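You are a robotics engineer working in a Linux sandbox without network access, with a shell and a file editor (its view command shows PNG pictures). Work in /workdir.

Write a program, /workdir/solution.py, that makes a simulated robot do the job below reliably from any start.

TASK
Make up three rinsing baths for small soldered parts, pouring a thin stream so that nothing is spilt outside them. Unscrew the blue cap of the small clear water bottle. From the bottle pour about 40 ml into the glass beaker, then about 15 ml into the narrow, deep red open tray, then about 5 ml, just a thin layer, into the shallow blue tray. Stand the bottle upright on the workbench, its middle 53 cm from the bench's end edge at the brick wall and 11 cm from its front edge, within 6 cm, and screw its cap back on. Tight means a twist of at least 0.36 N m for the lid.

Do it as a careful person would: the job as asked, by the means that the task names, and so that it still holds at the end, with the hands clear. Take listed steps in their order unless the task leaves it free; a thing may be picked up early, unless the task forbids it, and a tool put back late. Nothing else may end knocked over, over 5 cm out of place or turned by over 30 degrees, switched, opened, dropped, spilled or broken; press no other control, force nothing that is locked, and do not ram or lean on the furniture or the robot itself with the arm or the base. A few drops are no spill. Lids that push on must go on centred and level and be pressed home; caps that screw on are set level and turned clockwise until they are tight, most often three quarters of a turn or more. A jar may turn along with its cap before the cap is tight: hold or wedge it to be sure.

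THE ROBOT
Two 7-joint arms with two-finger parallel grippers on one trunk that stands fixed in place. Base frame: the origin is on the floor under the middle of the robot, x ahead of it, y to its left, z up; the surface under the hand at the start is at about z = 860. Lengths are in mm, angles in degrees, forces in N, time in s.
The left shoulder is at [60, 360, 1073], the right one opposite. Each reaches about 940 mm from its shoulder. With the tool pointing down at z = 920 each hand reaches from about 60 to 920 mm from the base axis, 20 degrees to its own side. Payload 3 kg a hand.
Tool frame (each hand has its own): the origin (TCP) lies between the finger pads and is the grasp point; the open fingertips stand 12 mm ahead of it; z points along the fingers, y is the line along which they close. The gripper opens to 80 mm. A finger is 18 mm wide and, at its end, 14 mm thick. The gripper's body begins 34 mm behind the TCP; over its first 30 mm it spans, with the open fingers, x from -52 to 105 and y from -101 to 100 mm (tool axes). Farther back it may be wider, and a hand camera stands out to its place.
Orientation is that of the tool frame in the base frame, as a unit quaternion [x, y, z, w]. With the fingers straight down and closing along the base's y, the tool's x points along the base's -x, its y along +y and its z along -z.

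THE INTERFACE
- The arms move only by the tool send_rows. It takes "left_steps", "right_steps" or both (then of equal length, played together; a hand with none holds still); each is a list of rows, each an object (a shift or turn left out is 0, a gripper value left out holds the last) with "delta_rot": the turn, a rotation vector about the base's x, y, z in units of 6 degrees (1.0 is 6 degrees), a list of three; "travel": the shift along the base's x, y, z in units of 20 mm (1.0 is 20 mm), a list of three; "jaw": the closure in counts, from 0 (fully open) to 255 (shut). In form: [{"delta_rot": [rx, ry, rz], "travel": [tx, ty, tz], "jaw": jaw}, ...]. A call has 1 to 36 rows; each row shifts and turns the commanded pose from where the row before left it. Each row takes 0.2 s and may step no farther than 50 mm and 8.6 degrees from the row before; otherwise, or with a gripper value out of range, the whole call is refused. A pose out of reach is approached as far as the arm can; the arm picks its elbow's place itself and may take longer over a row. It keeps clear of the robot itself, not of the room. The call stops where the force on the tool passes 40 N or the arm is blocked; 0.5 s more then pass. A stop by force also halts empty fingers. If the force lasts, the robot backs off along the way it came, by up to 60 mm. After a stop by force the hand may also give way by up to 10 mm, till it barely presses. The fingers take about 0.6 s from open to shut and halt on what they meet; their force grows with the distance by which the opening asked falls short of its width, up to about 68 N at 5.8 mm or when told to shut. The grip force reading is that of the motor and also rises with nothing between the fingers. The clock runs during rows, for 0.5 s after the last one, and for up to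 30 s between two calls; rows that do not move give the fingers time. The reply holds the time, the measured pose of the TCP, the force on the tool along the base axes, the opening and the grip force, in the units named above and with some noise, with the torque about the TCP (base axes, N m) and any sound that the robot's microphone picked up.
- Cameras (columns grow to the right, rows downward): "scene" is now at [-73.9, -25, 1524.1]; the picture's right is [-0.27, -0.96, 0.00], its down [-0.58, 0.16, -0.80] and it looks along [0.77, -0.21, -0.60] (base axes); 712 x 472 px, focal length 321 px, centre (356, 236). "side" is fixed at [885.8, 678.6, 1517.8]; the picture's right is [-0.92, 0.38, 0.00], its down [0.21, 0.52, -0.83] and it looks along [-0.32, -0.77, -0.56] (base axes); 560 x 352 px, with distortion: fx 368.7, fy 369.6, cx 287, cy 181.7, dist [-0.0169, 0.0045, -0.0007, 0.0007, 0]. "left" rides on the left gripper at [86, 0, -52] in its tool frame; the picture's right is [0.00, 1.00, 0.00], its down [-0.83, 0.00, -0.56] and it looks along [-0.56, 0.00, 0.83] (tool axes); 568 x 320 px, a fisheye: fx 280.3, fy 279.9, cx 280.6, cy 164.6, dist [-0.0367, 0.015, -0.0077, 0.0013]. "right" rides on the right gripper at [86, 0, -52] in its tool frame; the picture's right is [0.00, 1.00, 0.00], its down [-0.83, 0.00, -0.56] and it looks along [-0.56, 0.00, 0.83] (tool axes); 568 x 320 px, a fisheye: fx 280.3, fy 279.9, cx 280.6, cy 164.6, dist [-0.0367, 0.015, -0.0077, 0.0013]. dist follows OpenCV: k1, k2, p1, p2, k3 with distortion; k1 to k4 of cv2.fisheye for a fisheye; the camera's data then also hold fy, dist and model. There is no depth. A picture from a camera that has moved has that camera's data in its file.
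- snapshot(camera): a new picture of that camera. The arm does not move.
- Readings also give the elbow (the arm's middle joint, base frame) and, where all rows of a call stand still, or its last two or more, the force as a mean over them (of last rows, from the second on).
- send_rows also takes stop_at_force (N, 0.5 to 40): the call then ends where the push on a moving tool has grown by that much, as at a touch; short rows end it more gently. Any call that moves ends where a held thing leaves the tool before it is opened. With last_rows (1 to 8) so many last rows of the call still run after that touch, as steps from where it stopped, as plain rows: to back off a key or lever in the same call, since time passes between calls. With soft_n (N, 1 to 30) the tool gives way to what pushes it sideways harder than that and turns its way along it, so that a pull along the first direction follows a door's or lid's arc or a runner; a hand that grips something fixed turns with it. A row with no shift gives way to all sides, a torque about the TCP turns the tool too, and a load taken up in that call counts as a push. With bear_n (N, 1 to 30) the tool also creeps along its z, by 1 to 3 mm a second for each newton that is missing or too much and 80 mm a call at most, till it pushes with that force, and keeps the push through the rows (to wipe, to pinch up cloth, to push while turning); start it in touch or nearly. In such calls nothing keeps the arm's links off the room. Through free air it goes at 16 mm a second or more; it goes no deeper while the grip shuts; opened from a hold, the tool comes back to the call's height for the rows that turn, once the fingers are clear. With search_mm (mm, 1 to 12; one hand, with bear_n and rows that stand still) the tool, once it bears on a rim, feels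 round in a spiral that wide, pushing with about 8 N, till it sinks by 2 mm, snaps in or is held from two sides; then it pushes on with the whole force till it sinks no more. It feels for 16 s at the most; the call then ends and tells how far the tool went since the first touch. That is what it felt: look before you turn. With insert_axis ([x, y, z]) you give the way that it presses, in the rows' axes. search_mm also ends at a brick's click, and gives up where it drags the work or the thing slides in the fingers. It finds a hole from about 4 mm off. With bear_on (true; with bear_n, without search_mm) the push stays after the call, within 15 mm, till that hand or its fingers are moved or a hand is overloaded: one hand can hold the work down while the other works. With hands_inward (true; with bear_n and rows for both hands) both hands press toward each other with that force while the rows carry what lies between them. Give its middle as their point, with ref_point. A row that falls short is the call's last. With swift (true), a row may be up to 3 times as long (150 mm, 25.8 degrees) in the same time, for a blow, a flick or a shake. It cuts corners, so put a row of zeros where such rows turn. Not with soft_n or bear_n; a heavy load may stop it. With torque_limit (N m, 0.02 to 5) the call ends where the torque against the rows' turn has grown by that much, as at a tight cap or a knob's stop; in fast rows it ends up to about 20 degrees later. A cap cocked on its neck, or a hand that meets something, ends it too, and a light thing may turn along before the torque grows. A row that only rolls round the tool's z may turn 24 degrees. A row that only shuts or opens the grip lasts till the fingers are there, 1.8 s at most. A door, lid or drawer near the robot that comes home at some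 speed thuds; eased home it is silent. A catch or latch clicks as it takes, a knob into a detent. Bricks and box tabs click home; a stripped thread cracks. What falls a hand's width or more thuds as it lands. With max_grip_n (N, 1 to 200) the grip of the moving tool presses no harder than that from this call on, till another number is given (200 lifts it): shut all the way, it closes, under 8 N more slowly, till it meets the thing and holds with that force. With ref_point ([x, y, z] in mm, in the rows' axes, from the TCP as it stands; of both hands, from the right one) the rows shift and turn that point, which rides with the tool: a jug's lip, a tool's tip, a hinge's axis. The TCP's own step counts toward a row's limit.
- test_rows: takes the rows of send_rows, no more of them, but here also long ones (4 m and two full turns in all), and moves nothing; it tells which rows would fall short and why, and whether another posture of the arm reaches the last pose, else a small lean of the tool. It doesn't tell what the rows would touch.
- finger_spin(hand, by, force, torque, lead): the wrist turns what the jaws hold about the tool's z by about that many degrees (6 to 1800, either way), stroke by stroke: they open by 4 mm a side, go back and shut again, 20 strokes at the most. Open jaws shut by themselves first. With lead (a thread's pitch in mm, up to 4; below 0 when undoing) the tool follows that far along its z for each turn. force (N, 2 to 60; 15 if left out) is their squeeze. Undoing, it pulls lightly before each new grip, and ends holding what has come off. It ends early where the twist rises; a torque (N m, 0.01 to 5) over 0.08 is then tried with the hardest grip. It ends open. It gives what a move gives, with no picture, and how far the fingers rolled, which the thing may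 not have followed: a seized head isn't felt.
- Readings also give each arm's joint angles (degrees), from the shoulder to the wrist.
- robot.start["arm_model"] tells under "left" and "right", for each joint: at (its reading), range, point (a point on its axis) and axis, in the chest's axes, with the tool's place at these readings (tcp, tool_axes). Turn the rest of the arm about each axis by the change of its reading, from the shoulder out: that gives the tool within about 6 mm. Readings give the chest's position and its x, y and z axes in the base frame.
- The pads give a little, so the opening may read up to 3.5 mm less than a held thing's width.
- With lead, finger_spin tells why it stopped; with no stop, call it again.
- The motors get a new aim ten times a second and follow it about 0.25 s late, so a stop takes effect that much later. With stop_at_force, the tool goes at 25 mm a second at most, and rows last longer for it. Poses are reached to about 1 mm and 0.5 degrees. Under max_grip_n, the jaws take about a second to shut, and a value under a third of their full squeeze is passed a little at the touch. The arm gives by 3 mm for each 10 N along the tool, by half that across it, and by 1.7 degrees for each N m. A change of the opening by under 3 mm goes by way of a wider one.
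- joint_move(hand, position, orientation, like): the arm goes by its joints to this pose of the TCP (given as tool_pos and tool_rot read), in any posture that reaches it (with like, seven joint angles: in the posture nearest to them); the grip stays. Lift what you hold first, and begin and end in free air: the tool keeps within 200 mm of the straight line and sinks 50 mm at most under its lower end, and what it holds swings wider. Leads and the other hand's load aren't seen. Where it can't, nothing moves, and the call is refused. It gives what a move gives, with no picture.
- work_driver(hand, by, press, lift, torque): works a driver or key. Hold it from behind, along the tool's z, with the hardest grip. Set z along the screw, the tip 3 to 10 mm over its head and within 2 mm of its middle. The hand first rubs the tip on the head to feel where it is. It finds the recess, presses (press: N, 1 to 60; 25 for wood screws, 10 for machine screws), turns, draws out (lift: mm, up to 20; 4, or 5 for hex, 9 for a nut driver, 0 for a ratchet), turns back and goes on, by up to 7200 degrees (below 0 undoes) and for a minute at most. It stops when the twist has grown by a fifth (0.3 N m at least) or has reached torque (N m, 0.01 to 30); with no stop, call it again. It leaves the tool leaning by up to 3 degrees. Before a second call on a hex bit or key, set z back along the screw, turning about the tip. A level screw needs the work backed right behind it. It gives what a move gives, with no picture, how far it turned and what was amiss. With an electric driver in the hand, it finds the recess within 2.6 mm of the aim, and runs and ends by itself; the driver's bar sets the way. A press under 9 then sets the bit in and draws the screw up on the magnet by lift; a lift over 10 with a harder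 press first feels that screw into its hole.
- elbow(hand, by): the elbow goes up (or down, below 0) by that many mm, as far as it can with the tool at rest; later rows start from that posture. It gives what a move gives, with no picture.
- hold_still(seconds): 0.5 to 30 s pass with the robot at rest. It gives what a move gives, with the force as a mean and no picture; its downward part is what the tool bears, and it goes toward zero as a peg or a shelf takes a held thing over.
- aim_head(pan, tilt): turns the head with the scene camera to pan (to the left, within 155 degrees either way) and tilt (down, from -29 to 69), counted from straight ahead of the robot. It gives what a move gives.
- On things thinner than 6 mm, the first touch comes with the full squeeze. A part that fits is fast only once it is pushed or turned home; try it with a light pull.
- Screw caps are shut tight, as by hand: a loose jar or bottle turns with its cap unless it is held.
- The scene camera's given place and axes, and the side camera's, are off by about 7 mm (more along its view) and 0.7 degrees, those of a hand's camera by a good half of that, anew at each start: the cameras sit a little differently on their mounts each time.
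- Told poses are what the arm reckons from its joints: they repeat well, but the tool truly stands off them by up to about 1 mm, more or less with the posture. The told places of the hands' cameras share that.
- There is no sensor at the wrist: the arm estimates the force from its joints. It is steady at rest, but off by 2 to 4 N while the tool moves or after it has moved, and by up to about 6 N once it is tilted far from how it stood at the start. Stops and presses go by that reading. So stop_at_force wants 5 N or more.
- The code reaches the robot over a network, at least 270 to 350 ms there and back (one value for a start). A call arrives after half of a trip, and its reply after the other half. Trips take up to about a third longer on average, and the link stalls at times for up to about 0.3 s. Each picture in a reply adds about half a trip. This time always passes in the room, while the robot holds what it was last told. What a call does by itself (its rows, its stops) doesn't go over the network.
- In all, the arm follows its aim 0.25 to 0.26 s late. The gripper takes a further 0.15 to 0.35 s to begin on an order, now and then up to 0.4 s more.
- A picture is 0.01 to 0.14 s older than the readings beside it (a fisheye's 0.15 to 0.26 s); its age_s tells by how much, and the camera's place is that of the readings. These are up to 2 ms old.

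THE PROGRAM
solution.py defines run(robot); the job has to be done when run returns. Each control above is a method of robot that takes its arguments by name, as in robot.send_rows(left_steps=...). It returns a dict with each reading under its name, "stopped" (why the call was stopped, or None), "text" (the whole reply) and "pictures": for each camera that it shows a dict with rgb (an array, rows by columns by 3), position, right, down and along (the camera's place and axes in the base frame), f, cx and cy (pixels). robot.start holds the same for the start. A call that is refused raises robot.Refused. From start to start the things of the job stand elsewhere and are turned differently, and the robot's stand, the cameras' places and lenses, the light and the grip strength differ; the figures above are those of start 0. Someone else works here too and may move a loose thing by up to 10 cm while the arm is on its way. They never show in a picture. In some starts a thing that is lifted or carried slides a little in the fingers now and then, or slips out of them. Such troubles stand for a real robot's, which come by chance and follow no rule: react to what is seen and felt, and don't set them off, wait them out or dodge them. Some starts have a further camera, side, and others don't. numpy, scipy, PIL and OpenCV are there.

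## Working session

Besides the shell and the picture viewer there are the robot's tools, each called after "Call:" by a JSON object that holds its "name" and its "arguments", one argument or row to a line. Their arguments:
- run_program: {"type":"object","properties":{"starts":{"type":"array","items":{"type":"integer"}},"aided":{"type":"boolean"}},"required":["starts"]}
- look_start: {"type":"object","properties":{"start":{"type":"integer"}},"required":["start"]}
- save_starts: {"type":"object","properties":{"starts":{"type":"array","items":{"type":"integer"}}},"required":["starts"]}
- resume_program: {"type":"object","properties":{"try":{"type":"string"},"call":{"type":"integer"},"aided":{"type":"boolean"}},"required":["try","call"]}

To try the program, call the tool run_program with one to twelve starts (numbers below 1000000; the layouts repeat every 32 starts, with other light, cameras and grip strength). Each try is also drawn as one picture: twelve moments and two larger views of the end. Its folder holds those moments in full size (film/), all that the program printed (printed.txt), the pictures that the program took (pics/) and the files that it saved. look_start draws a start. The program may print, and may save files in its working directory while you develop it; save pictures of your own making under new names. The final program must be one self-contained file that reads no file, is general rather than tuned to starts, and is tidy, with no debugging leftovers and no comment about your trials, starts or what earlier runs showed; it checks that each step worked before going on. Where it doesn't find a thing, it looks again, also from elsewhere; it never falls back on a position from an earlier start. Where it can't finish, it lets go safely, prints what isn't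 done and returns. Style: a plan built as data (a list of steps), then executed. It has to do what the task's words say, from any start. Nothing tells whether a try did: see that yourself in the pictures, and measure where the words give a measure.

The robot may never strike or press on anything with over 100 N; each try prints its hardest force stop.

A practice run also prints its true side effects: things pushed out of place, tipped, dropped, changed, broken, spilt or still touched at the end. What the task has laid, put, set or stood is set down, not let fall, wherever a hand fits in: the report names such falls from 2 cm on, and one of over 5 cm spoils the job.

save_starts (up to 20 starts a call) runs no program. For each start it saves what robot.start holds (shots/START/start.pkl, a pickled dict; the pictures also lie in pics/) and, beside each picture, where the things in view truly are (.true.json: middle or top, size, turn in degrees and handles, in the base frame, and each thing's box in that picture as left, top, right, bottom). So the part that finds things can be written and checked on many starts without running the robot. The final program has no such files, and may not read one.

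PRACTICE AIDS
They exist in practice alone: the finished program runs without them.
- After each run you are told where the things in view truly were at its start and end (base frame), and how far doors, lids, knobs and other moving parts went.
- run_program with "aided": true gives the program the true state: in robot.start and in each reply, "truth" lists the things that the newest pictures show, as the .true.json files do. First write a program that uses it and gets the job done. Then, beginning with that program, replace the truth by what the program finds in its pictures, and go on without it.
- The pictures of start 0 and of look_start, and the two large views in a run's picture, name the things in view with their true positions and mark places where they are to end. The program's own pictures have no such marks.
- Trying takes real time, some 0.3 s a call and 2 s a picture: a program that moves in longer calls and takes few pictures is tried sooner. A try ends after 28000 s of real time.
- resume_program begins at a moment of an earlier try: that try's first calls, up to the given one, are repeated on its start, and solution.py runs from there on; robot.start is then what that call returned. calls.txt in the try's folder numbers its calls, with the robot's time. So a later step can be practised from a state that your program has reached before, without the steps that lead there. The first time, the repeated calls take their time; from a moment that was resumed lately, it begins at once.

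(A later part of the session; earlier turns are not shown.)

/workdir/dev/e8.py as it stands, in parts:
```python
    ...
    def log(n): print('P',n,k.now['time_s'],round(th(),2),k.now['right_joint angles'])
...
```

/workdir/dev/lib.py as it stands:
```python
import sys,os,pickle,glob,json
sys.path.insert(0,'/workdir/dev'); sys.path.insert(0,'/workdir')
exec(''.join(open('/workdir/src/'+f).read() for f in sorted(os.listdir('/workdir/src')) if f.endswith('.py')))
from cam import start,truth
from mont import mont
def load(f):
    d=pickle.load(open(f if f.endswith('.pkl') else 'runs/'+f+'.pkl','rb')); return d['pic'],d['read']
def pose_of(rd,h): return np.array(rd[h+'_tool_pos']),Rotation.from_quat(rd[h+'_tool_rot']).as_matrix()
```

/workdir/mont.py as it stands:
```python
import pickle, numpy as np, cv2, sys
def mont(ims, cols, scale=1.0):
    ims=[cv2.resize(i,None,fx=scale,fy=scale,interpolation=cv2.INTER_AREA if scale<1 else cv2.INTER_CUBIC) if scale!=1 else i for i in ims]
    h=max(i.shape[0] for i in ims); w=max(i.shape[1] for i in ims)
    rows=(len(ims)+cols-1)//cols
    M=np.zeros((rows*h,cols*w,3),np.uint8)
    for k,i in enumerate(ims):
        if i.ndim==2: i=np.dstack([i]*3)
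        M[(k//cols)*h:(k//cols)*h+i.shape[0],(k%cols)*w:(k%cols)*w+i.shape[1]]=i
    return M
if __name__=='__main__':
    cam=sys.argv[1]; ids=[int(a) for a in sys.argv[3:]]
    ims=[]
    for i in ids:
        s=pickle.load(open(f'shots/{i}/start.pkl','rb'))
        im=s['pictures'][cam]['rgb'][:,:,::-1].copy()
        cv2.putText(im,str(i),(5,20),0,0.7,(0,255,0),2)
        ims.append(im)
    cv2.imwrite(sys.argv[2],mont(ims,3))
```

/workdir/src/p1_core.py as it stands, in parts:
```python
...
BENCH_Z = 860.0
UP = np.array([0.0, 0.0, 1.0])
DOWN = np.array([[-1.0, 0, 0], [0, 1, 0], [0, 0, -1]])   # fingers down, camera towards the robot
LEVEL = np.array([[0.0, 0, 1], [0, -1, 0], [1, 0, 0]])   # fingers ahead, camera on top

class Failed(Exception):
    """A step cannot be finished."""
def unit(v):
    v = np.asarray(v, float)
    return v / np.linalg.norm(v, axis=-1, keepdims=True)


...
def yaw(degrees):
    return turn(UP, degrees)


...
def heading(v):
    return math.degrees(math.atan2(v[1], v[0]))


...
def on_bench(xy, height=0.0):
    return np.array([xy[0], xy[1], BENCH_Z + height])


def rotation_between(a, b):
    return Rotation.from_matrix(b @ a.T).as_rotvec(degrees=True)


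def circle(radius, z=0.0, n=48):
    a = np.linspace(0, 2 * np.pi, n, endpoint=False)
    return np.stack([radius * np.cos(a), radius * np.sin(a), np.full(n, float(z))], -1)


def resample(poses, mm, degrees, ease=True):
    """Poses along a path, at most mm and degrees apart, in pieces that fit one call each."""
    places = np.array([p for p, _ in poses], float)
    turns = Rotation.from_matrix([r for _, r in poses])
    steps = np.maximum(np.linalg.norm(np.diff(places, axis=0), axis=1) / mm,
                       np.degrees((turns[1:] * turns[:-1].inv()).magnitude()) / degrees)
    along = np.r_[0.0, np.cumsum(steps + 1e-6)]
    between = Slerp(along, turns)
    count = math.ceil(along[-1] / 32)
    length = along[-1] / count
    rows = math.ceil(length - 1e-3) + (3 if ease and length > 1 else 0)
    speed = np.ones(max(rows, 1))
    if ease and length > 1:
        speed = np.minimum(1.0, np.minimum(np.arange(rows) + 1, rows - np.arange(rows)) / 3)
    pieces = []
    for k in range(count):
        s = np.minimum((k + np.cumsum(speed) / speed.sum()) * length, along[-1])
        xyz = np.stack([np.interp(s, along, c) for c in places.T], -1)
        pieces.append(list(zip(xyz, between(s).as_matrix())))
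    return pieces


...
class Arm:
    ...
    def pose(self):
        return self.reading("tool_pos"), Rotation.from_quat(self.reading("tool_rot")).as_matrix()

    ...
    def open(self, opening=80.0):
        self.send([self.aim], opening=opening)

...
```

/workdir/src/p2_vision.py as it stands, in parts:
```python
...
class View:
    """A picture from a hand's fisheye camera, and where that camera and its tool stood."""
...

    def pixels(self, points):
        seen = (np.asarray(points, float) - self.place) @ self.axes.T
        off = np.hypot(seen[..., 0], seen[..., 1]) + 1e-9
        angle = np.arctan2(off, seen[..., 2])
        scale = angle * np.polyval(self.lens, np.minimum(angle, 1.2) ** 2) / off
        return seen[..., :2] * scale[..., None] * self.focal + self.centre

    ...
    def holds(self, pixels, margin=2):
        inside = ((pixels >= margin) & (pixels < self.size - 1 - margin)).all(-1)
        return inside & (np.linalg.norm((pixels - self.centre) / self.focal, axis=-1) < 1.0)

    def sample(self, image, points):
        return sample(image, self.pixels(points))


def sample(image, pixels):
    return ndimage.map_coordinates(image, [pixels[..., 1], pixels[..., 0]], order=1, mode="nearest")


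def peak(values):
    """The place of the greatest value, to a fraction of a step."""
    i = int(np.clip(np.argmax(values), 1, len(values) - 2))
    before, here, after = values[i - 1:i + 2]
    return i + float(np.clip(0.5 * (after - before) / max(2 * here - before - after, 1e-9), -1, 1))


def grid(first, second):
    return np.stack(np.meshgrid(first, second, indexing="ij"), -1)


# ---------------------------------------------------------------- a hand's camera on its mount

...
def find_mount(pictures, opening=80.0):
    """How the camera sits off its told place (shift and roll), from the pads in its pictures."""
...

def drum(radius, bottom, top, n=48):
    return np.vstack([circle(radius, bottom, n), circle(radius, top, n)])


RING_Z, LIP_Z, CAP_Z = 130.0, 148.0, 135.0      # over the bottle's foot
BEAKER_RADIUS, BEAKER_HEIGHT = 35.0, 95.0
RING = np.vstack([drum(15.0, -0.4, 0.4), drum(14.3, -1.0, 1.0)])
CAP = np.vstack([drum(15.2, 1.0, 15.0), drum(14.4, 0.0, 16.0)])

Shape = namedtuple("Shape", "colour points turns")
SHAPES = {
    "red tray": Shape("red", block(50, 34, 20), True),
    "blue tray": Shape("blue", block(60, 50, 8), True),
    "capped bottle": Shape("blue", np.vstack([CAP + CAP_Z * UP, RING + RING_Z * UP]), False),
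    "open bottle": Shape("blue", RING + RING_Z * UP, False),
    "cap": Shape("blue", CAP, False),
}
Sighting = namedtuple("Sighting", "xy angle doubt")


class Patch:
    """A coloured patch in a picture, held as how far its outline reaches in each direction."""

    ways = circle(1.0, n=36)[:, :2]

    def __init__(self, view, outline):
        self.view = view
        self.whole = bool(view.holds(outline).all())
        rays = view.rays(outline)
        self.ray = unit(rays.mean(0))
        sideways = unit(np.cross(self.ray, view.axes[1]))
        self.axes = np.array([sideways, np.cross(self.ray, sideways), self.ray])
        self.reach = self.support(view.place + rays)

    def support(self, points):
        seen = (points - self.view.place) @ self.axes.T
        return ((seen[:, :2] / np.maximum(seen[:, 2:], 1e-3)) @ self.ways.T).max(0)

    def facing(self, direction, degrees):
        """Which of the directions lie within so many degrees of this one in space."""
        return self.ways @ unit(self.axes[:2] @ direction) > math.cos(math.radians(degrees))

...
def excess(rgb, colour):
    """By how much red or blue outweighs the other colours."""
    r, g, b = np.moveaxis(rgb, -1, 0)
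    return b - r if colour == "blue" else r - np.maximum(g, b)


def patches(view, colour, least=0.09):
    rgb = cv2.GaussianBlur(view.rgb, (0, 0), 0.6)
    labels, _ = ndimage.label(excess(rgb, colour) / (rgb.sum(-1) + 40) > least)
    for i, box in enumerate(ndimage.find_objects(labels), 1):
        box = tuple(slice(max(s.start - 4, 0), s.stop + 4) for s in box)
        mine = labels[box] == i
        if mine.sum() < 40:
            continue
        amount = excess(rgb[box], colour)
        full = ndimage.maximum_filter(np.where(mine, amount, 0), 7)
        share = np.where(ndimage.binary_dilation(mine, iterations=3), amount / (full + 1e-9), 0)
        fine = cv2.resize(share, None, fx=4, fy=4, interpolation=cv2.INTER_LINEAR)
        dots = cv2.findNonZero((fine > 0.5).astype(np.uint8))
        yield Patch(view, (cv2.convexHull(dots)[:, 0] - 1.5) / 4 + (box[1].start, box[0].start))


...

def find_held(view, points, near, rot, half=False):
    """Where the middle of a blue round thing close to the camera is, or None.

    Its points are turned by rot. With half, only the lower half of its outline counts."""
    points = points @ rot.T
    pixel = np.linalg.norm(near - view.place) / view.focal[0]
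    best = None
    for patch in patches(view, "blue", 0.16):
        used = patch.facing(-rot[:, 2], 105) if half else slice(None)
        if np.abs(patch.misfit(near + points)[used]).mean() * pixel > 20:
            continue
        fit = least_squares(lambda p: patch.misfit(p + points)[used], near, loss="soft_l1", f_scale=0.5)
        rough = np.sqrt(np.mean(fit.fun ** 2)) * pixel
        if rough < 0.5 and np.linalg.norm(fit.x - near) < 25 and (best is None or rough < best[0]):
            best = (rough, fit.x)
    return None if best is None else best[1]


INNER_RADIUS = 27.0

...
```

```bash
cd /workdir && sed -i 's/^RING = .*/RING = np.vstack([drum(14.05, -0.4, 0.4), drum(13.4, -0.95, 0.95)])/; s/^RING_Z, LIP_Z, CAP_Z = 130.0/RING_Z, LIP_Z, CAP_Z = 131.3/; s/^INNER_RADIUS = 27.0/INNER_RADIUS = 26.5/' src/p2_vision.py && python t1.py | tail -8 && cat > dev/fit1.py <<'E'
exec(open('dev/lib.py').read())
np.set_printoptions(suppress=True,precision=2)
z=np.linspace(2,148,120)
def V(th,h,rb=26.5,rn=11.5):
    r=np.interp(z,[2,105,129,148],[rb,rb,rn,rn]); t=np.radians(th)
    x=(h+(148-z)*np.cos(t))/np.sin(t)-rn
    c=np.clip(x/r,-1,1); return np.trapezoid(r*r*(np.pi/2+np.arcsin(c)+c*np.sqrt(1-c*c)),z)/1000
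hs=np.linspace(-12,14,27); ths=np.arange(74,100.1,1); TV=np.array([[V(t,h) for h in hs] for t in ths])
def head(th,v):
    i=min(int(th-74),len(ths)-2); f=th-74-i; return np.interp(v,TV[i]*(1-f)+TV[i+1]*f,hs)
def ramp(a0,a1,deg,ease=True):
    L=abs(a1-a0)/deg; rows=math.ceil(L-1e-3)+(3 if ease else 0); sp=np.ones(rows)
    if ease: sp=np.minimum(1,np.minimum(np.arange(rows)+1,rows-np.arange(rows))/3)
    return a0+(a1-a0)*np.cumsum(sp)/sp.sum()
cmd=(85,87,88,91,91,94); hold=(11.3,11.3,31.2,5.3,21.3,6.3)
A1=(84.49,86.86,88.23,91.17,91.25,94.28); A2=(84.85,86.78,88.12,91.09,91.23,94.03)
Wt=np.array([166.1,153.3,134.6,124.8,101.2,97.1,75]); mid={0:(0,12),1:(4,18),2:(2,10),3:(10,23),5:(9,22)}
def sim(n,A,p,v):
    up=ramp(80,cmd[n],0.5)+A[n]-cmd[n]; t=np.r_[0,0.2*np.arange(1,len(up)+1)]; te=t[-1]
    tb=te+0.65+hold[n]+0.3
    T=np.r_[t,tb,tb+0.6]; TH=np.r_[80,up,up[-1],up[-1]-6]; v0=v; log=[]
    tt=np.arange(0,tb+0.7,0.05)
    for s,th in zip(tt,np.interp(tt,T,TH)):
        v-=0.05*p[0]*max(head(th,v)-p[2],0)**p[1]; log.append(v0-v)
    return v0-v,np.interp([te+0.25-p[4],tb-0.8-p[4]],tt,log)
for A in (A1,A2):
  for pw in (1.0,1.5,2,2.5):
    def res(q):
        p=[q[0],pw,q[1],q[2],q[3]]; r=[];r2=[]
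        for n in range(6):
            o,m=sim(n,A,p,Wt[n]-p[3]); r.append(o-(Wt[n]-Wt[n+1]))
            if n in mid: r2+=list(0.5*(m-mid[n]))
        return np.r_[r,r2,(q[2]-25)*0.02,q[3]*0.5]
    f=least_squares(res,[1,2,25,0.2],diff_step=1e-3); print(pw,f.x,f.cost.round(2),f.fun[:6],f.fun[6:-2]*2)
E
python dev/fit1.py
```

```text
5b 97 [69.05  0.13  0.05] [40.68 40.62]
6a 75 [69.06  0.13  0.07] [36.76 36.75]
6b 75 [69.03  0.28 -0.97] [36.81 36.82]
[2.27204246 4.90677778] [ 0.06  0.45  0.2  -0.26 -0.63 -0.17 -0.15  0.31 -0.04  0.03  0.2 ] 26.892630552750237
009_start30/held [-0.57 -3.46  5.57  0.26] [67.79 -0.15  0.19] [696.3 -93.3 991.9] 0.27 70.93703740835188
012_start20/held [ 0.34  1.18 -0.27 -0.38] [73.56  0.15  0.15] [642.2 -38.5 996.8] 0.6 65.94324454069137
012_start20/held [ 0.34  1.18 -0.27 -0.38] [68.81  0.25  0.13] [642.1 -38.6 992.1] 0.3 70.7112599313259
012_start20/open [ 0.34  1.18 -0.27 -0.38] [68.75  0.07  0.65] [642.7 -38.6 992.2] 0.39 70.35320869386196
1.0 [ 1.74 -1.13 55.5  -0.14] 14.31 [-3.24 -0.06  2.87  1.2   0.4  -1.33] [ 1.99 -2.49  0.85  0.54  0.93  2.67 -0.99  1.14 -1.01 -1.49]
1.5 [ 1.85 -1.34 56.54  0.3 ] 17.15 [-3.55 -0.31  2.88  2.08  0.26 -1.54] [ 1.11 -2.87  0.27  0.25  0.01  2.67  0.    2.13 -0.61 -1.68]
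2 [ 2.22 -1.52 57.36  0.58] 18.53 [-3.58 -0.3   2.83  2.43  0.09 -1.7 ] [ 0.43 -2.91 -0.39  0.27 -0.86  2.61  0.83  2.64 -0.4  -1.78]
2.5 [ 2.59 -1.63 57.75  0.73] 19.35 [-3.57 -0.27  2.81  2.54  0.01 -1.78] [ 0.12 -2.89 -0.93  0.3  -1.44  2.58  1.33  2.83 -0.37 -1.84]
1.0 [ 1.87  0.66 45.35 -0.17] 5.97 [-0.99 -1.54  1.43  1.07  0.86 -0.85] [ 2.76 -0.25  0.52 -0.92  0.6   1.23 -0.98  1.03 -1.12 -1.05]
1.5 [ 1.9   0.29 47.31  0.24] 7.86 [-1.22 -1.76  1.56  1.81  0.73 -1.16] [ 1.95 -0.54 -0.05 -1.2  -0.24  1.35 -0.01  1.85 -0.78 -1.34]
2 [ 1.95  0.04 48.4   0.48] 8.82 [-1.25 -1.78  1.6   2.07  0.62 -1.33] [ 1.27 -0.59 -0.61 -1.23 -0.92  1.38  0.75  2.22 -0.6  -1.47]
2.5 [ 1.85 -0.27 49.81  0.61] 9.47 [-1.14 -1.69  1.67  2.14  0.51 -1.57] [ 0.83 -0.5  -1.05 -1.14 -1.36  1.44  1.23  2.34 -0.59 -1.7 ]
```

```bash
cd /workdir
python - <<'E'
s=open('src/p1_core.py').read()
s=s.replace('''DOWN = np.array([[-1.0, 0, 0], [0, 1, 0], [0, 0, -1]])   # fingers down, camera towards the robot
''','')
a=s.index('def resample(')
s=s[:a]+'''def drum(radius, bottom, top, n=48):
    return np.vstack([circle(radius, bottom, n), circle(radius, top, n)])


def grid(*axes):
    return np.stack(np.meshgrid(*axes, indexing="ij"), -1)


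class Pose:
    """Where the tool is and how it is turned: by heading, tilt and roll from LEVEL.

    Tilt 90 points the fingers down. The heading is not wrapped, so it also tells which way
    round the wrist has to go."""

    def __init__(self, place, heading, tilt, roll=0.0):
        self.place = np.asarray(place, float)
        self.angles = np.array([heading, tilt, roll], float)

    @cached_property
    def rot(self):
        return Rotation.from_euler("ZYZ", self.angles, degrees=True).as_matrix() @ LEVEL

    def shifted(self, by):
        return Pose(self.place + by, *self.angles)

    def backed(self, mm):
        return self.shifted(-mm * self.rot[:, 2])

    def at_height(self, height):
        return Pose(on_bench(self.place, height), *self.angles)

    def turned(self, degrees):
        return Pose(self.place, *(self.angles + (degrees, 0, 0)))

    def carry(self, points):
        """Points of the tool frame in the base frame."""
        return self.place + points @ self.rot.T

    def steps_to(self, other, degrees, mm=np.inf):
        count = math.ceil(max(np.abs(other.angles - self.angles).max() / degrees,
                              np.linalg.norm(other.place - self.place) / mm, 1e-6))
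        return [Pose(self.place + s * (other.place - self.place),
                     *(self.angles + s * (other.angles - self.angles)))
                for s in np.arange(1, count + 1) / count]


def in_steps(poses, degrees, mm=np.inf):
    """The poses after the first, with more of them where they are far apart."""
    return [step for a, b in zip(poses, poses[1:]) for step in a.steps_to(b, degrees, mm)]


def resample(frames, mm, degrees):
    """Frames (place, rot) along a path, at most mm and degrees apart, in pieces of one call each."""
    places = np.array([place for place, _ in frames], float)
    turns = Rotation.from_matrix([rot for _, rot in frames])
    steps = np.maximum(np.linalg.norm(np.diff(places, axis=0), axis=1) / mm,
                       np.degrees((turns[1:] * turns[:-1].inv()).magnitude()) / degrees)
    along = np.r_[0.0, np.cumsum(steps + 1e-6)]
    between = Slerp(along, turns)
    count = math.ceil(along[-1] / 32)
    length = along[-1] / count
    rows = np.arange(math.ceil(length) + (2 if length > 1 else 0))
    speed = np.minimum(1.0, np.minimum(rows + 1, len(rows) - rows) / 3)
    pieces = []
    for k in range(count):
        s = np.minimum((k + np.cumsum(speed) / speed.sum()) * length, along[-1])
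        xyz = np.stack([np.interp(s, along, c) for c in places.T], -1)
        pieces.append(list(zip(xyz, between(s).as_matrix())))
    return pieces


# ---------------------------------------------------------------- the robot

class Link:
    """The robot's controls, and the newest value of each reading."""

    def __init__(self, robot):
        self.robot = robot
        self.now = dict(robot.start)

    def call(self, control, **arguments):
        try:
            reply = getattr(self.robot, control)(**arguments)
        except self.robot.Refused as refusal:
            raise Failed(f"{control} was refused: {refusal}") from refusal
        self.now.update(reply)
        return reply

    def wait(self, seconds):
        self.call("hold_still", seconds=seconds)


class Arm:
    """One arm: its readings, its moves and its camera."""

    def __init__(self, link, name):
        self.link, self.name = link, name
        self.side = 1 if name == "left" else -1
        self.shoulder = np.array(link.now["chest position"]) + link.now["arm_model"][name]["point"][0]
        self.rest = Pose((430, 460 * self.side, 1230), 90 * self.side, 90)
        self.aim = self.frame                                  # what the rows start from
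        self.at = Pose(self.aim[0], 180 * self.side, 90)       # what the plans start from
        self.mount = np.zeros(4)

    def reading(self, what):
        return np.array(self.link.now[f"{self.name}_{what}"], float)

    @property
    def frame(self):
        return self.reading("tool_pos"), Rotation.from_quat(self.reading("tool_rot")).as_matrix()

    @property
    def height(self):
        return self.frame[0][2] - BENCH_Z

    @property
    def opening(self):
        return float(self.reading("grip_width"))

    def bearing(self, point):
        return heading(np.asarray(point)[:2] - self.shoulder[:2])

    def slack(self, pose):
        """About how many mm of reach the arm has left in this pose."""
        wrist = pose.backed(210).place - self.shoulder
        return 715 + 90 * np.linalg.norm(np.cross(unit(wrist), pose.rot[:, 2])) - np.linalg.norm(wrist)

    def rows(self, frames):
        return [{"travel": ((b[0] - a[0]) / 20).tolist(),
                 "delta_rot": (rotation_between(a[1], b[1]) / 6).tolist()}
                for a, b in zip([self.aim] + frames, frames)]

    def can_follow(self, *poses):
        rows = self.rows([(p.place, p.rot) for p in in_steps((self.at,) + poses, 30)])
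        reply = self.link.call("test_rows", **{f"{self.name}_steps": rows})
        return not any("fall short" in key for key in reply)

    def send(self, frames, opening=None, **options):
        """One call through these frames, the jaws going first. Returns why it stopped, or None."""
        rows = self.rows(frames)
        if opening is not None:
            rows.insert(0, {"jaw": int(round(255 * (1 - opening / 80)))})
        stopped = self.link.call("send_rows", **{f"{self.name}_steps": rows}, **options)["stopped"]
        if stopped or "bear_n" in options or "soft_n" in options:
            self.aim = self.frame
        elif frames:
            self.aim = frames[-1]
        return stopped

    def follow(self, *poses, mm=45.0, degrees=8.0, opening=None, **options):
        """Goes along a path. Returns why it was stopped, or None."""
        path = in_steps((self.at,) + poses, 5)
        for piece in resample([self.aim] + [(p.place, p.rot) for p in path], mm, degrees):
            stopped = self.send(piece, opening, **options)
            opening = None
            if stopped:
                place, rot = self.frame
                nearest = min([self.at] + path, key=lambda p: np.linalg.norm(p.rot - rot))
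                self.at = Pose(place, *nearest.angles).turned(rotation_between(nearest.rot, rot)[2])
                return stopped
        self.at = poses[-1]
        return None

    def error(self):
        """How far the tool is from where it should be: mm, degrees."""
        place, rot = self.frame
        return (np.linalg.norm(place - self.at.place),
                np.linalg.norm(rotation_between(rot, self.at.rot)))

    def go(self, *poses, **options):
        """Goes along a path through free air, and has to arrive."""
        stopped = self.follow(*poses, **options)
        if stopped:
            raise Failed(f"the {self.name} arm was stopped on its way: {stopped}")
        mm, degrees = self.error()
        if mm > 1.5 or degrees > 0.6:
            self.aim = self.frame
        if mm > 12 or degrees > 5:
            raise Failed(f"the {self.name} arm did not get where it was sent")

    def settle(self, pose, mm=0.6, degrees=0.3):
        """Comes closely to a pose that is near."""
        self.at = pose
        for _ in range(3):
            if np.all(np.less(self.error(), (mm, degrees))):
                return
            self.aim = self.frame
            self.go(pose, mm=8, degrees=3)

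    def lower(self, mm, force=6.0):
        """Goes down till something bears, by so many mm at most. Tells whether it did."""
        return bool(self.follow(self.at.shifted(-mm * UP), mm=3, stop_at_force=force))

    def open(self, opening=80.0):
        self.send([], opening)

    def grip(self, force):
        self.send([], 0.0, max_grip_n=force)
        return self.opening

    def look(self):
        return View(self.link.call("snapshot", camera=self.name)["pictures"][self.name], self.mount)
'''
open('src/p1_core.py','w').write(s)

s=open('src/p2_vision.py').read()
s=s.replace('''def grid(first, second):
    return np.stack(np.meshgrid(first, second, indexing="ij"), -1)


''','').replace('''def drum(radius, bottom, top, n=48):
    return np.vstack([circle(radius, bottom, n), circle(radius, top, n)])


''','')
s=s.replace('''    def pixels(self, points):''','''    def tint(self, colour, blur=0.6):
        """How red or blue each pixel is, whatever its brightness: 0 for grey."""
        rgb = cv2.GaussianBlur(self.rgb, (0, 0), blur)
        return excess(rgb, colour) / (rgb.sum(-1) + 40)

    def pixels(self, points):''')
s=s.replace('''def patches(view, colour, least=0.09):
    rgb = cv2.GaussianBlur(view.rgb, (0, 0), 0.6)
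    labels, _ = ndimage.label(excess(rgb, colour) / (rgb.sum(-1) + 40) > least)''','''def patches(view, colour):
    rgb = cv2.GaussianBlur(view.rgb, (0, 0), 0.6)
    labels, _ = ndimage.label(view.tint(colour) > 0.09)''')
a=s.index('def find_held(')
s=s[:a]+'''def shows_tray(view, name, sighting, ring, axis):
    """Whether the tray's colour fills its place, as seen through the held bottle's neck."""
    shape = SHAPES[name]
    spots = grid(np.linspace(-0.8, 0.8, 11), np.linspace(-0.8, 0.8, 11), [1.0]).reshape(-1, 3)
    spots = on_bench(sighting.xy) + (spots * shape.points.max(0)) @ yaw(sighting.angle).T
    rays = unit(spots - view.place)
    at_ring = view.place + rays * (((ring - view.place) @ axis) / (rays @ axis))[:, None]
    free = (np.abs(np.linalg.norm(at_ring - ring, axis=1) - 13) > 5) & view.holds(view.pixels(spots))
    coloured = view.sample(view.tint(shape.colour), spots[free]) > 0.035
    return free.sum() >= 12 and coloured.mean() > 0.75


def find_ring(view, near, axis, spread):
    """Where the blue ring on the bottle's neck is, within spread of near, or None."""
    toward = unit(np.cross(np.cross(axis, view.place - near), axis))
    radial = Rotation.from_rotvec(np.outer(np.linspace(-72, 72, 25), axis), degrees=True).apply(toward)
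    sight = unit(near - view.place)
    pixel = np.linalg.norm(near - view.place) / view.focal[0]

    def outline(centre, beyond=0.0):
        core = centre + RING_CORE * radial
        outward = unit(np.cross(core - view.place, np.cross(axis, radial)))
        return view.pixels(core + (RING_TUBE + beyond) * outward)

    tint = view.tint("blue", 1.0)
    reach = np.arange(-spread, spread + pixel, min(2 * pixel, 0.8)) / pixel
    shifts = grid(reach, reach).reshape(-1, 1, 2)
    best = (-np.inf, None)
    for depth in np.linspace(-spread, spread, 2 * math.ceil(spread / (60 * pixel ** 2)) + 1):
        inside, edge, outside, far = (outline(near + depth * sight, beyond)
                                      for beyond in (-0.7, 0, 0.5 + 1.5 * pixel, 3.8))
        around = np.maximum(sample(tint, outside + shifts), sample(tint, far + shifts))
        score = np.clip(sample(tint, inside + shifts) - np.maximum(around, 0), -0.1, 0.2).mean(1)
        best = max(best, (score.max(), edge + shifts[score.argmax()]), key=lambda item: item[0])
    if best[0] < 0.05:
        return None
    centre = least_squares(lambda c: (outline(c) - best[1]).ravel(), near).x
    offsets = np.arange(-3, 3.1, 0.25)
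    channels = cv2.split(cv2.GaussianBlur(view.rgb, (0, 0), 0.7))
    for _ in range(3):
        at = outline(centre)
        out = unit(outline(centre, 1.0) - at)
        across = np.array([sample(c, at[:, None] + offsets[:, None] * out[:, None]) for c in channels])
        steep = ndimage.gaussian_filter1d(across, 2, order=1, mode="nearest")
        steep = np.linalg.norm(steep, axis=0)
        edge = at + out * np.array([[offsets[0] + 0.25 * peak(row)] for row in steep])
        fit = least_squares(lambda c: ((outline(c) - edge) * out).sum(1), centre,
                            loss="cauchy", f_scale=0.3)
        centre = fit.x
    return centre if np.median(np.abs(fit.fun)) < 0.45 else None


def cap_outline(view):
    """Between which two angles of the picture's height the cap in the fingers lies, or None."""
    place, rot = view.tool
    way = unit(place + 5 * rot[:, 2] - view.place)
    near = [patch for patch in patches(view, "blue") if patch.ray @ way > 0.985]
    if not near:
        return None
    patch = max(near, key=lambda p: p.reach.mean())
    middle = math.degrees(math.asin(patch.ray @ view.axes[1]))
    ends = [patch.reach[patch.facing(sign * view.axes[1], 6)].mean() for sign in (-1, 1)]
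    return middle + np.degrees(np.arctan(ends)) * (-1, 1)


def find_level(view, ring, axis, lowest, highest):
    """How high the water stands in the held bottle, from its greenish edge on the far wall."""
    away = unit(np.cross(np.cross(axis, ring - view.place), axis))
    around = Rotation.from_rotvec(np.outer(np.arange(-50, 51), axis), degrees=True).apply(away)
    wall = ring + INNER_RADIUS * (around - np.outer(around[:, 2] / axis[2], axis))
    heights = np.arange(lowest - 3, highest + 3, 0.2)
    green = np.log((view.rgb[..., 1] + 10) / (view.rgb[..., 0] + 10))
    green = view.sample(green, wall + (heights - RING_Z)[:, None, None] * axis)
    steps = -ndimage.gaussian_filter(green, (4, 2), order=(1, 0))
    coloured = np.abs(ndimage.gaussian_filter(green, 2) - np.median(green)) > 0.2
    steps[ndimage.maximum_filter(coloured, (25, 9))] = 0
    middle = np.sort(steps[15:-15], axis=1)[:, 15:-25].mean(1)
    if middle.max() < 0.0012 or middle.argmax() in (0, len(middle) - 1):
        return None
    return heights[15] + 0.2 * peak(middle)
'''
s=s.replace('''RING = np.vstack([drum(14.05, -0.4, 0.4), drum(13.4, -0.95, 0.95)])''','''RING_CORE, RING_TUBE, INNER_RADIUS = 13.1, 0.95, 26.5
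RING = drum(RING_CORE + RING_TUBE, -0.7, 0.7)''')
open('src/p2_vision.py','w').write(s)
E
cat > t1.py <<'E'
exec(open('dev/lib.py').read())
import time
np.set_printoptions(suppress=True,precision=2)
print(Pose((0,0,0),180,90).rot.round(2).tolist())
M={'20':find_mount([load('012_start20/pre')[0]]),'30':find_mount([load('009_start30/pre')[0]])}
for f in ('013_start20/g0b_1','013_start20/g1a_1','013_start20/v1','013_start20/p1_0','013_start20/p1_1','013_start20/s0','013_start20/g6b_1','012_start20/at','012_start20/held','012_start20/u2','012_start20/open','009_start30/held','009_start30/at'):
    pic,rd=load(f); v=View(pic,M[f[9:11]]); p,Rt=v.tool; t=time.time()
    r=find_ring(v,p+Rt@[70,-2,3],Rt[:,0],8)
    print(f,None if r is None else (r-p)@Rt,'%.2fs'%(time.time()-t), None if r is None or Rt[2,0]<.9 else find_level(v,r,UP,40,82))
for f,B in (('012_start20/pre',(642,-39)),('009_start30/pre',(695,-93))):
    v=View(load(f)[0],M[f[9:11]]); t=time.time(); print(f,find_ring(v,on_bench(B,131.3)+[5,-6,1],UP,12)-on_bench(B,131.3),time.time()-t)
v=View(load('013_start20/w0')[0],M['20']); print(find_ring(v,on_bench((885,-240),149.3),UP,12)-on_bench((885,-240),149.3))
for f in ('capheld','above','capdown'):
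    v=View(load('012_start20/'+f)[0]); print(cap_outline(v))
E
python t1.py
```

```text
[[-1.0, 0.0, -0.0], [0.0, 1.0, 0.0], [0.0, 0.0, -1.0]]
013_start20/g0b_1 [69.39  0.11 -0.72] 0.08s 71.94301571846013
013_start20/g1a_1 [69.38  0.11 -0.74] 0.08s 66.09826496243481
013_start20/v1 [69.28  0.15 -0.53] 0.08s None
013_start20/p1_0 [69.27  0.17 -0.51] 0.08s None
013_start20/p1_1 [69.28  0.17 -0.53] 0.08s None
013_start20/s0 [69.41  0.13 -0.76] 0.08s 71.39683366231625
013_start20/g6b_1 [69.14  0.34 -1.57] 0.08s None
012_start20/at [69.17 -0.18 -0.77] 0.09s 71.1902139127255
012_start20/held [68.98  0.2  -0.52] 0.09s 71.13790431618695
012_start20/u2 [69.19  0.1  -0.51] 0.08s 71.0706644058228
012_start20/open [69.05  0.13 -0.33] 0.09s 70.95342138111596
009_start30/held [67.98 -0.16 -0.24] 0.10s 71.18180048614745
009_start30/at [68.02 -0.43 -0.23] 0.10s 71.14143642783169
012_start20/pre [-4.23  1.28  6.19] 0.05481719970703125
009_start30/pre [ 3.37 -0.78  5.56] 0.05443000793457031
[-5.84  0.51  2.94]
[12.05 27.76]
None
None
```

```bash
cd /workdir && cat src/p1_core.py
```

```text
import math
from collections import namedtuple
from functools import cached_property

import cv2
import numpy as np
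from scipy import ndimage
from scipy.optimize import least_squares
from scipy.spatial.transform import Rotation, Slerp

# ---------------------------------------------------------------- geometry (mm, degrees)

BENCH_Z = 860.0
UP = np.array([0.0, 0.0, 1.0])
LEVEL = np.array([[0.0, 0, 1], [0, -1, 0], [1, 0, 0]])   # fingers ahead, camera on top


class Failed(Exception):
    """A step cannot be finished."""


def unit(v):
    v = np.asarray(v, float)
    return v / np.linalg.norm(v, axis=-1, keepdims=True)


def turn(axis, degrees):
    return Rotation.from_rotvec(unit(axis) * degrees, degrees=True).as_matrix()


def yaw(degrees):
    return turn(UP, degrees)


def pitch(degrees):
    return turn([0, 1, 0], degrees)


def heading(v):
    return math.degrees(math.atan2(v[1], v[0]))


def wrap(degrees, period=360.0):
    return (degrees + period / 2) % period - period / 2


def on_bench(xy, height=0.0):
    return np.array([xy[0], xy[1], BENCH_Z + height])


def rotation_between(a, b):
    return Rotation.from_matrix(b @ a.T).as_rotvec(degrees=True)


def circle(radius, z=0.0, n=48):
    a = np.linspace(0, 2 * np.pi, n, endpoint=False)
    return np.stack([radius * np.cos(a), radius * np.sin(a), np.full(n, float(z))], -1)


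def drum(radius, bottom, top, n=48):
    return np.vstack([circle(radius, bottom, n), circle(radius, top, n)])


def grid(*axes):
    return np.stack(np.meshgrid(*axes, indexing="ij"), -1)


class Pose:
    """Where the tool is and how it is turned: by heading, tilt and roll from LEVEL.

    Tilt 90 points the fingers down. The heading is not wrapped, so it also tells which way
    round the wrist has to go."""

    def __init__(self, place, heading, tilt, roll=0.0):
        self.place = np.asarray(place, float)
        self.angles = np.array([heading, tilt, roll], float)

    @cached_property
    def rot(self):
        return Rotation.from_euler("ZYZ", self.angles, degrees=True).as_matrix() @ LEVEL

    def shifted(self, by):
        return Pose(self.place + by, *self.angles)

    def backed(self, mm):
        return self.shifted(-mm * self.rot[:, 2])

    def at_height(self, height):
        return Pose(on_bench(self.place, height), *self.angles)

    def turned(self, degrees):
        return Pose(self.place, *(self.angles + (degrees, 0, 0)))

    def carry(self, points):
        """Points of the tool frame in the base frame."""
        return self.place + points @ self.rot.T

    def steps_to(self, other, degrees, mm=np.inf):
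        count = math.ceil(max(np.abs(other.angles - self.angles).max() / degrees,
                              np.linalg.norm(other.place - self.place) / mm, 1e-6))
        return [Pose(self.place + s * (other.place - self.place),
                     *(self.angles + s * (other.angles - self.angles)))
                for s in np.arange(1, count + 1) / count]


def in_steps(poses, degrees, mm=np.inf):
    """The poses after the first, with more of them where they are far apart."""
    return [step for a, b in zip(poses, poses[1:]) for step in a.steps_to(b, degrees, mm)]


def resample(frames, mm, degrees):
    """Frames (place, rot) along a path, at most mm and degrees apart, in pieces of one call each."""
    places = np.array([place for place, _ in frames], float)
    turns = Rotation.from_matrix([rot for _, rot in frames])
    steps = np.maximum(np.linalg.norm(np.diff(places, axis=0), axis=1) / mm,
                       np.degrees((turns[1:] * turns[:-1].inv()).magnitude()) / degrees)
    along = np.r_[0.0, np.cumsum(steps + 1e-6)]
    between = Slerp(along, turns)
    count = math.ceil(along[-1] / 32)
    length = along[-1] / count
    rows = np.arange(math.ceil(length) + (2 if length > 1 else 0))
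    speed = np.minimum(1.0, np.minimum(rows + 1, len(rows) - rows) / 3)
    pieces = []
    for k in range(count):
        s = np.minimum((k + np.cumsum(speed) / speed.sum()) * length, along[-1])
        xyz = np.stack([np.interp(s, along, c) for c in places.T], -1)
        pieces.append(list(zip(xyz, between(s).as_matrix())))
    return pieces


# ---------------------------------------------------------------- the robot

class Link:
    """The robot's controls, and the newest value of each reading."""

    def __init__(self, robot):
        self.robot = robot
        self.now = dict(robot.start)

    def call(self, control, **arguments):
        try:
            reply = getattr(self.robot, control)(**arguments)
        except self.robot.Refused as refusal:
            raise Failed(f"{control} was refused: {refusal}") from refusal
        self.now.update(reply)
        return reply

    def wait(self, seconds):
        self.call("hold_still", seconds=seconds)


class Arm:
    """One arm: its readings, its moves and its camera."""

    def __init__(self, link, name):
        self.link, self.name = link, name
        self.side = 1 if name == "left" else -1
        self.shoulder = np.array(link.now["chest position"]) + link.now["arm_model"][name]["point"][0]
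        self.rest = Pose((430, 460 * self.side, 1230), 90 * self.side, 90)
        self.aim = self.frame                                  # what the rows start from
        self.at = Pose(self.aim[0], 180 * self.side, 90)       # what the plans start from
        self.mount = np.zeros(4)

    def reading(self, what):
        return np.array(self.link.now[f"{self.name}_{what}"], float)

    @property
    def frame(self):
        return self.reading("tool_pos"), Rotation.from_quat(self.reading("tool_rot")).as_matrix()

    @property
    def height(self):
        return self.frame[0][2] - BENCH_Z

    @property
    def opening(self):
        return float(self.reading("grip_width"))

    def bearing(self, point):
        return heading(np.asarray(point)[:2] - self.shoulder[:2])

    def slack(self, pose):
        """About how many mm of reach the arm has left in this pose."""
        wrist = pose.backed(210).place - self.shoulder
        return 715 + 90 * np.linalg.norm(np.cross(unit(wrist), pose.rot[:, 2])) - np.linalg.norm(wrist)

    def rows(self, frames):
        return [{"travel": ((b[0] - a[0]) / 20).tolist(),
                 "delta_rot": (rotation_between(a[1], b[1]) / 6).tolist()}
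                for a, b in zip([self.aim] + frames, frames)]

    def can_follow(self, *poses):
        rows = self.rows([(p.place, p.rot) for p in in_steps((self.at,) + poses, 30)])
        reply = self.link.call("test_rows", **{f"{self.name}_steps": rows})
        return not any("fall short" in key for key in reply)

    def send(self, frames, opening=None, **options):
        """One call through these frames, the jaws going first. Returns why it stopped, or None."""
        rows = self.rows(frames)
        if opening is not None:
            rows.insert(0, {"jaw": int(round(255 * (1 - opening / 80)))})
        stopped = self.link.call("send_rows", **{f"{self.name}_steps": rows}, **options)["stopped"]
        if stopped or "bear_n" in options or "soft_n" in options:
            self.aim = self.frame
        elif frames:
            self.aim = frames[-1]
        return stopped

    def follow(self, *poses, mm=45.0, degrees=8.0, opening=None, **options):
        """Goes along a path. Returns why it was stopped, or None."""
        path = in_steps((self.at,) + poses, 5)
        for piece in resample([self.aim] + [(p.place, p.rot) for p in path], mm, degrees):
            stopped = self.send(piece, opening, **options)
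            opening = None
            if stopped:
                place, rot = self.frame
                nearest = min([self.at] + path, key=lambda p: np.linalg.norm(p.rot - rot))
                self.at = Pose(place, *nearest.angles).turned(rotation_between(nearest.rot, rot)[2])
                return stopped
        self.at = poses[-1]
        return None

    def error(self):
        """How far the tool is from where it should be: mm, degrees."""
        place, rot = self.frame
        return (np.linalg.norm(place - self.at.place),
                np.linalg.norm(rotation_between(rot, self.at.rot)))

    def go(self, *poses, **options):
        """Goes along a path through free air, and has to arrive."""
        stopped = self.follow(*poses, **options)
        if stopped:
            raise Failed(f"the {self.name} arm was stopped on its way: {stopped}")
        mm, degrees = self.error()
        if mm > 1.5 or degrees > 0.6:
            self.aim = self.frame
        if mm > 12 or degrees > 5:
            raise Failed(f"the {self.name} arm did not get where it was sent")

    def settle(self, pose, mm=0.6, degrees=0.3):
        """Comes closely to a pose that is near."""
        self.at = pose
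        for _ in range(3):
            if np.all(np.less(self.error(), (mm, degrees))):
                return
            self.aim = self.frame
            self.go(pose, mm=8, degrees=3)

    def lower(self, mm, force=6.0):
        """Goes down till something bears, by so many mm at most. Tells whether it did."""
        return bool(self.follow(self.at.shifted(-mm * UP), mm=3, stop_at_force=force))

    def open(self, opening=80.0):
        self.send([], opening)

    def grip(self, force):
        self.send([], 0.0, max_grip_n=force)
        return self.opening

    def look(self):
        return View(self.link.call("snapshot", camera=self.name)["pictures"][self.name], self.mount)
```

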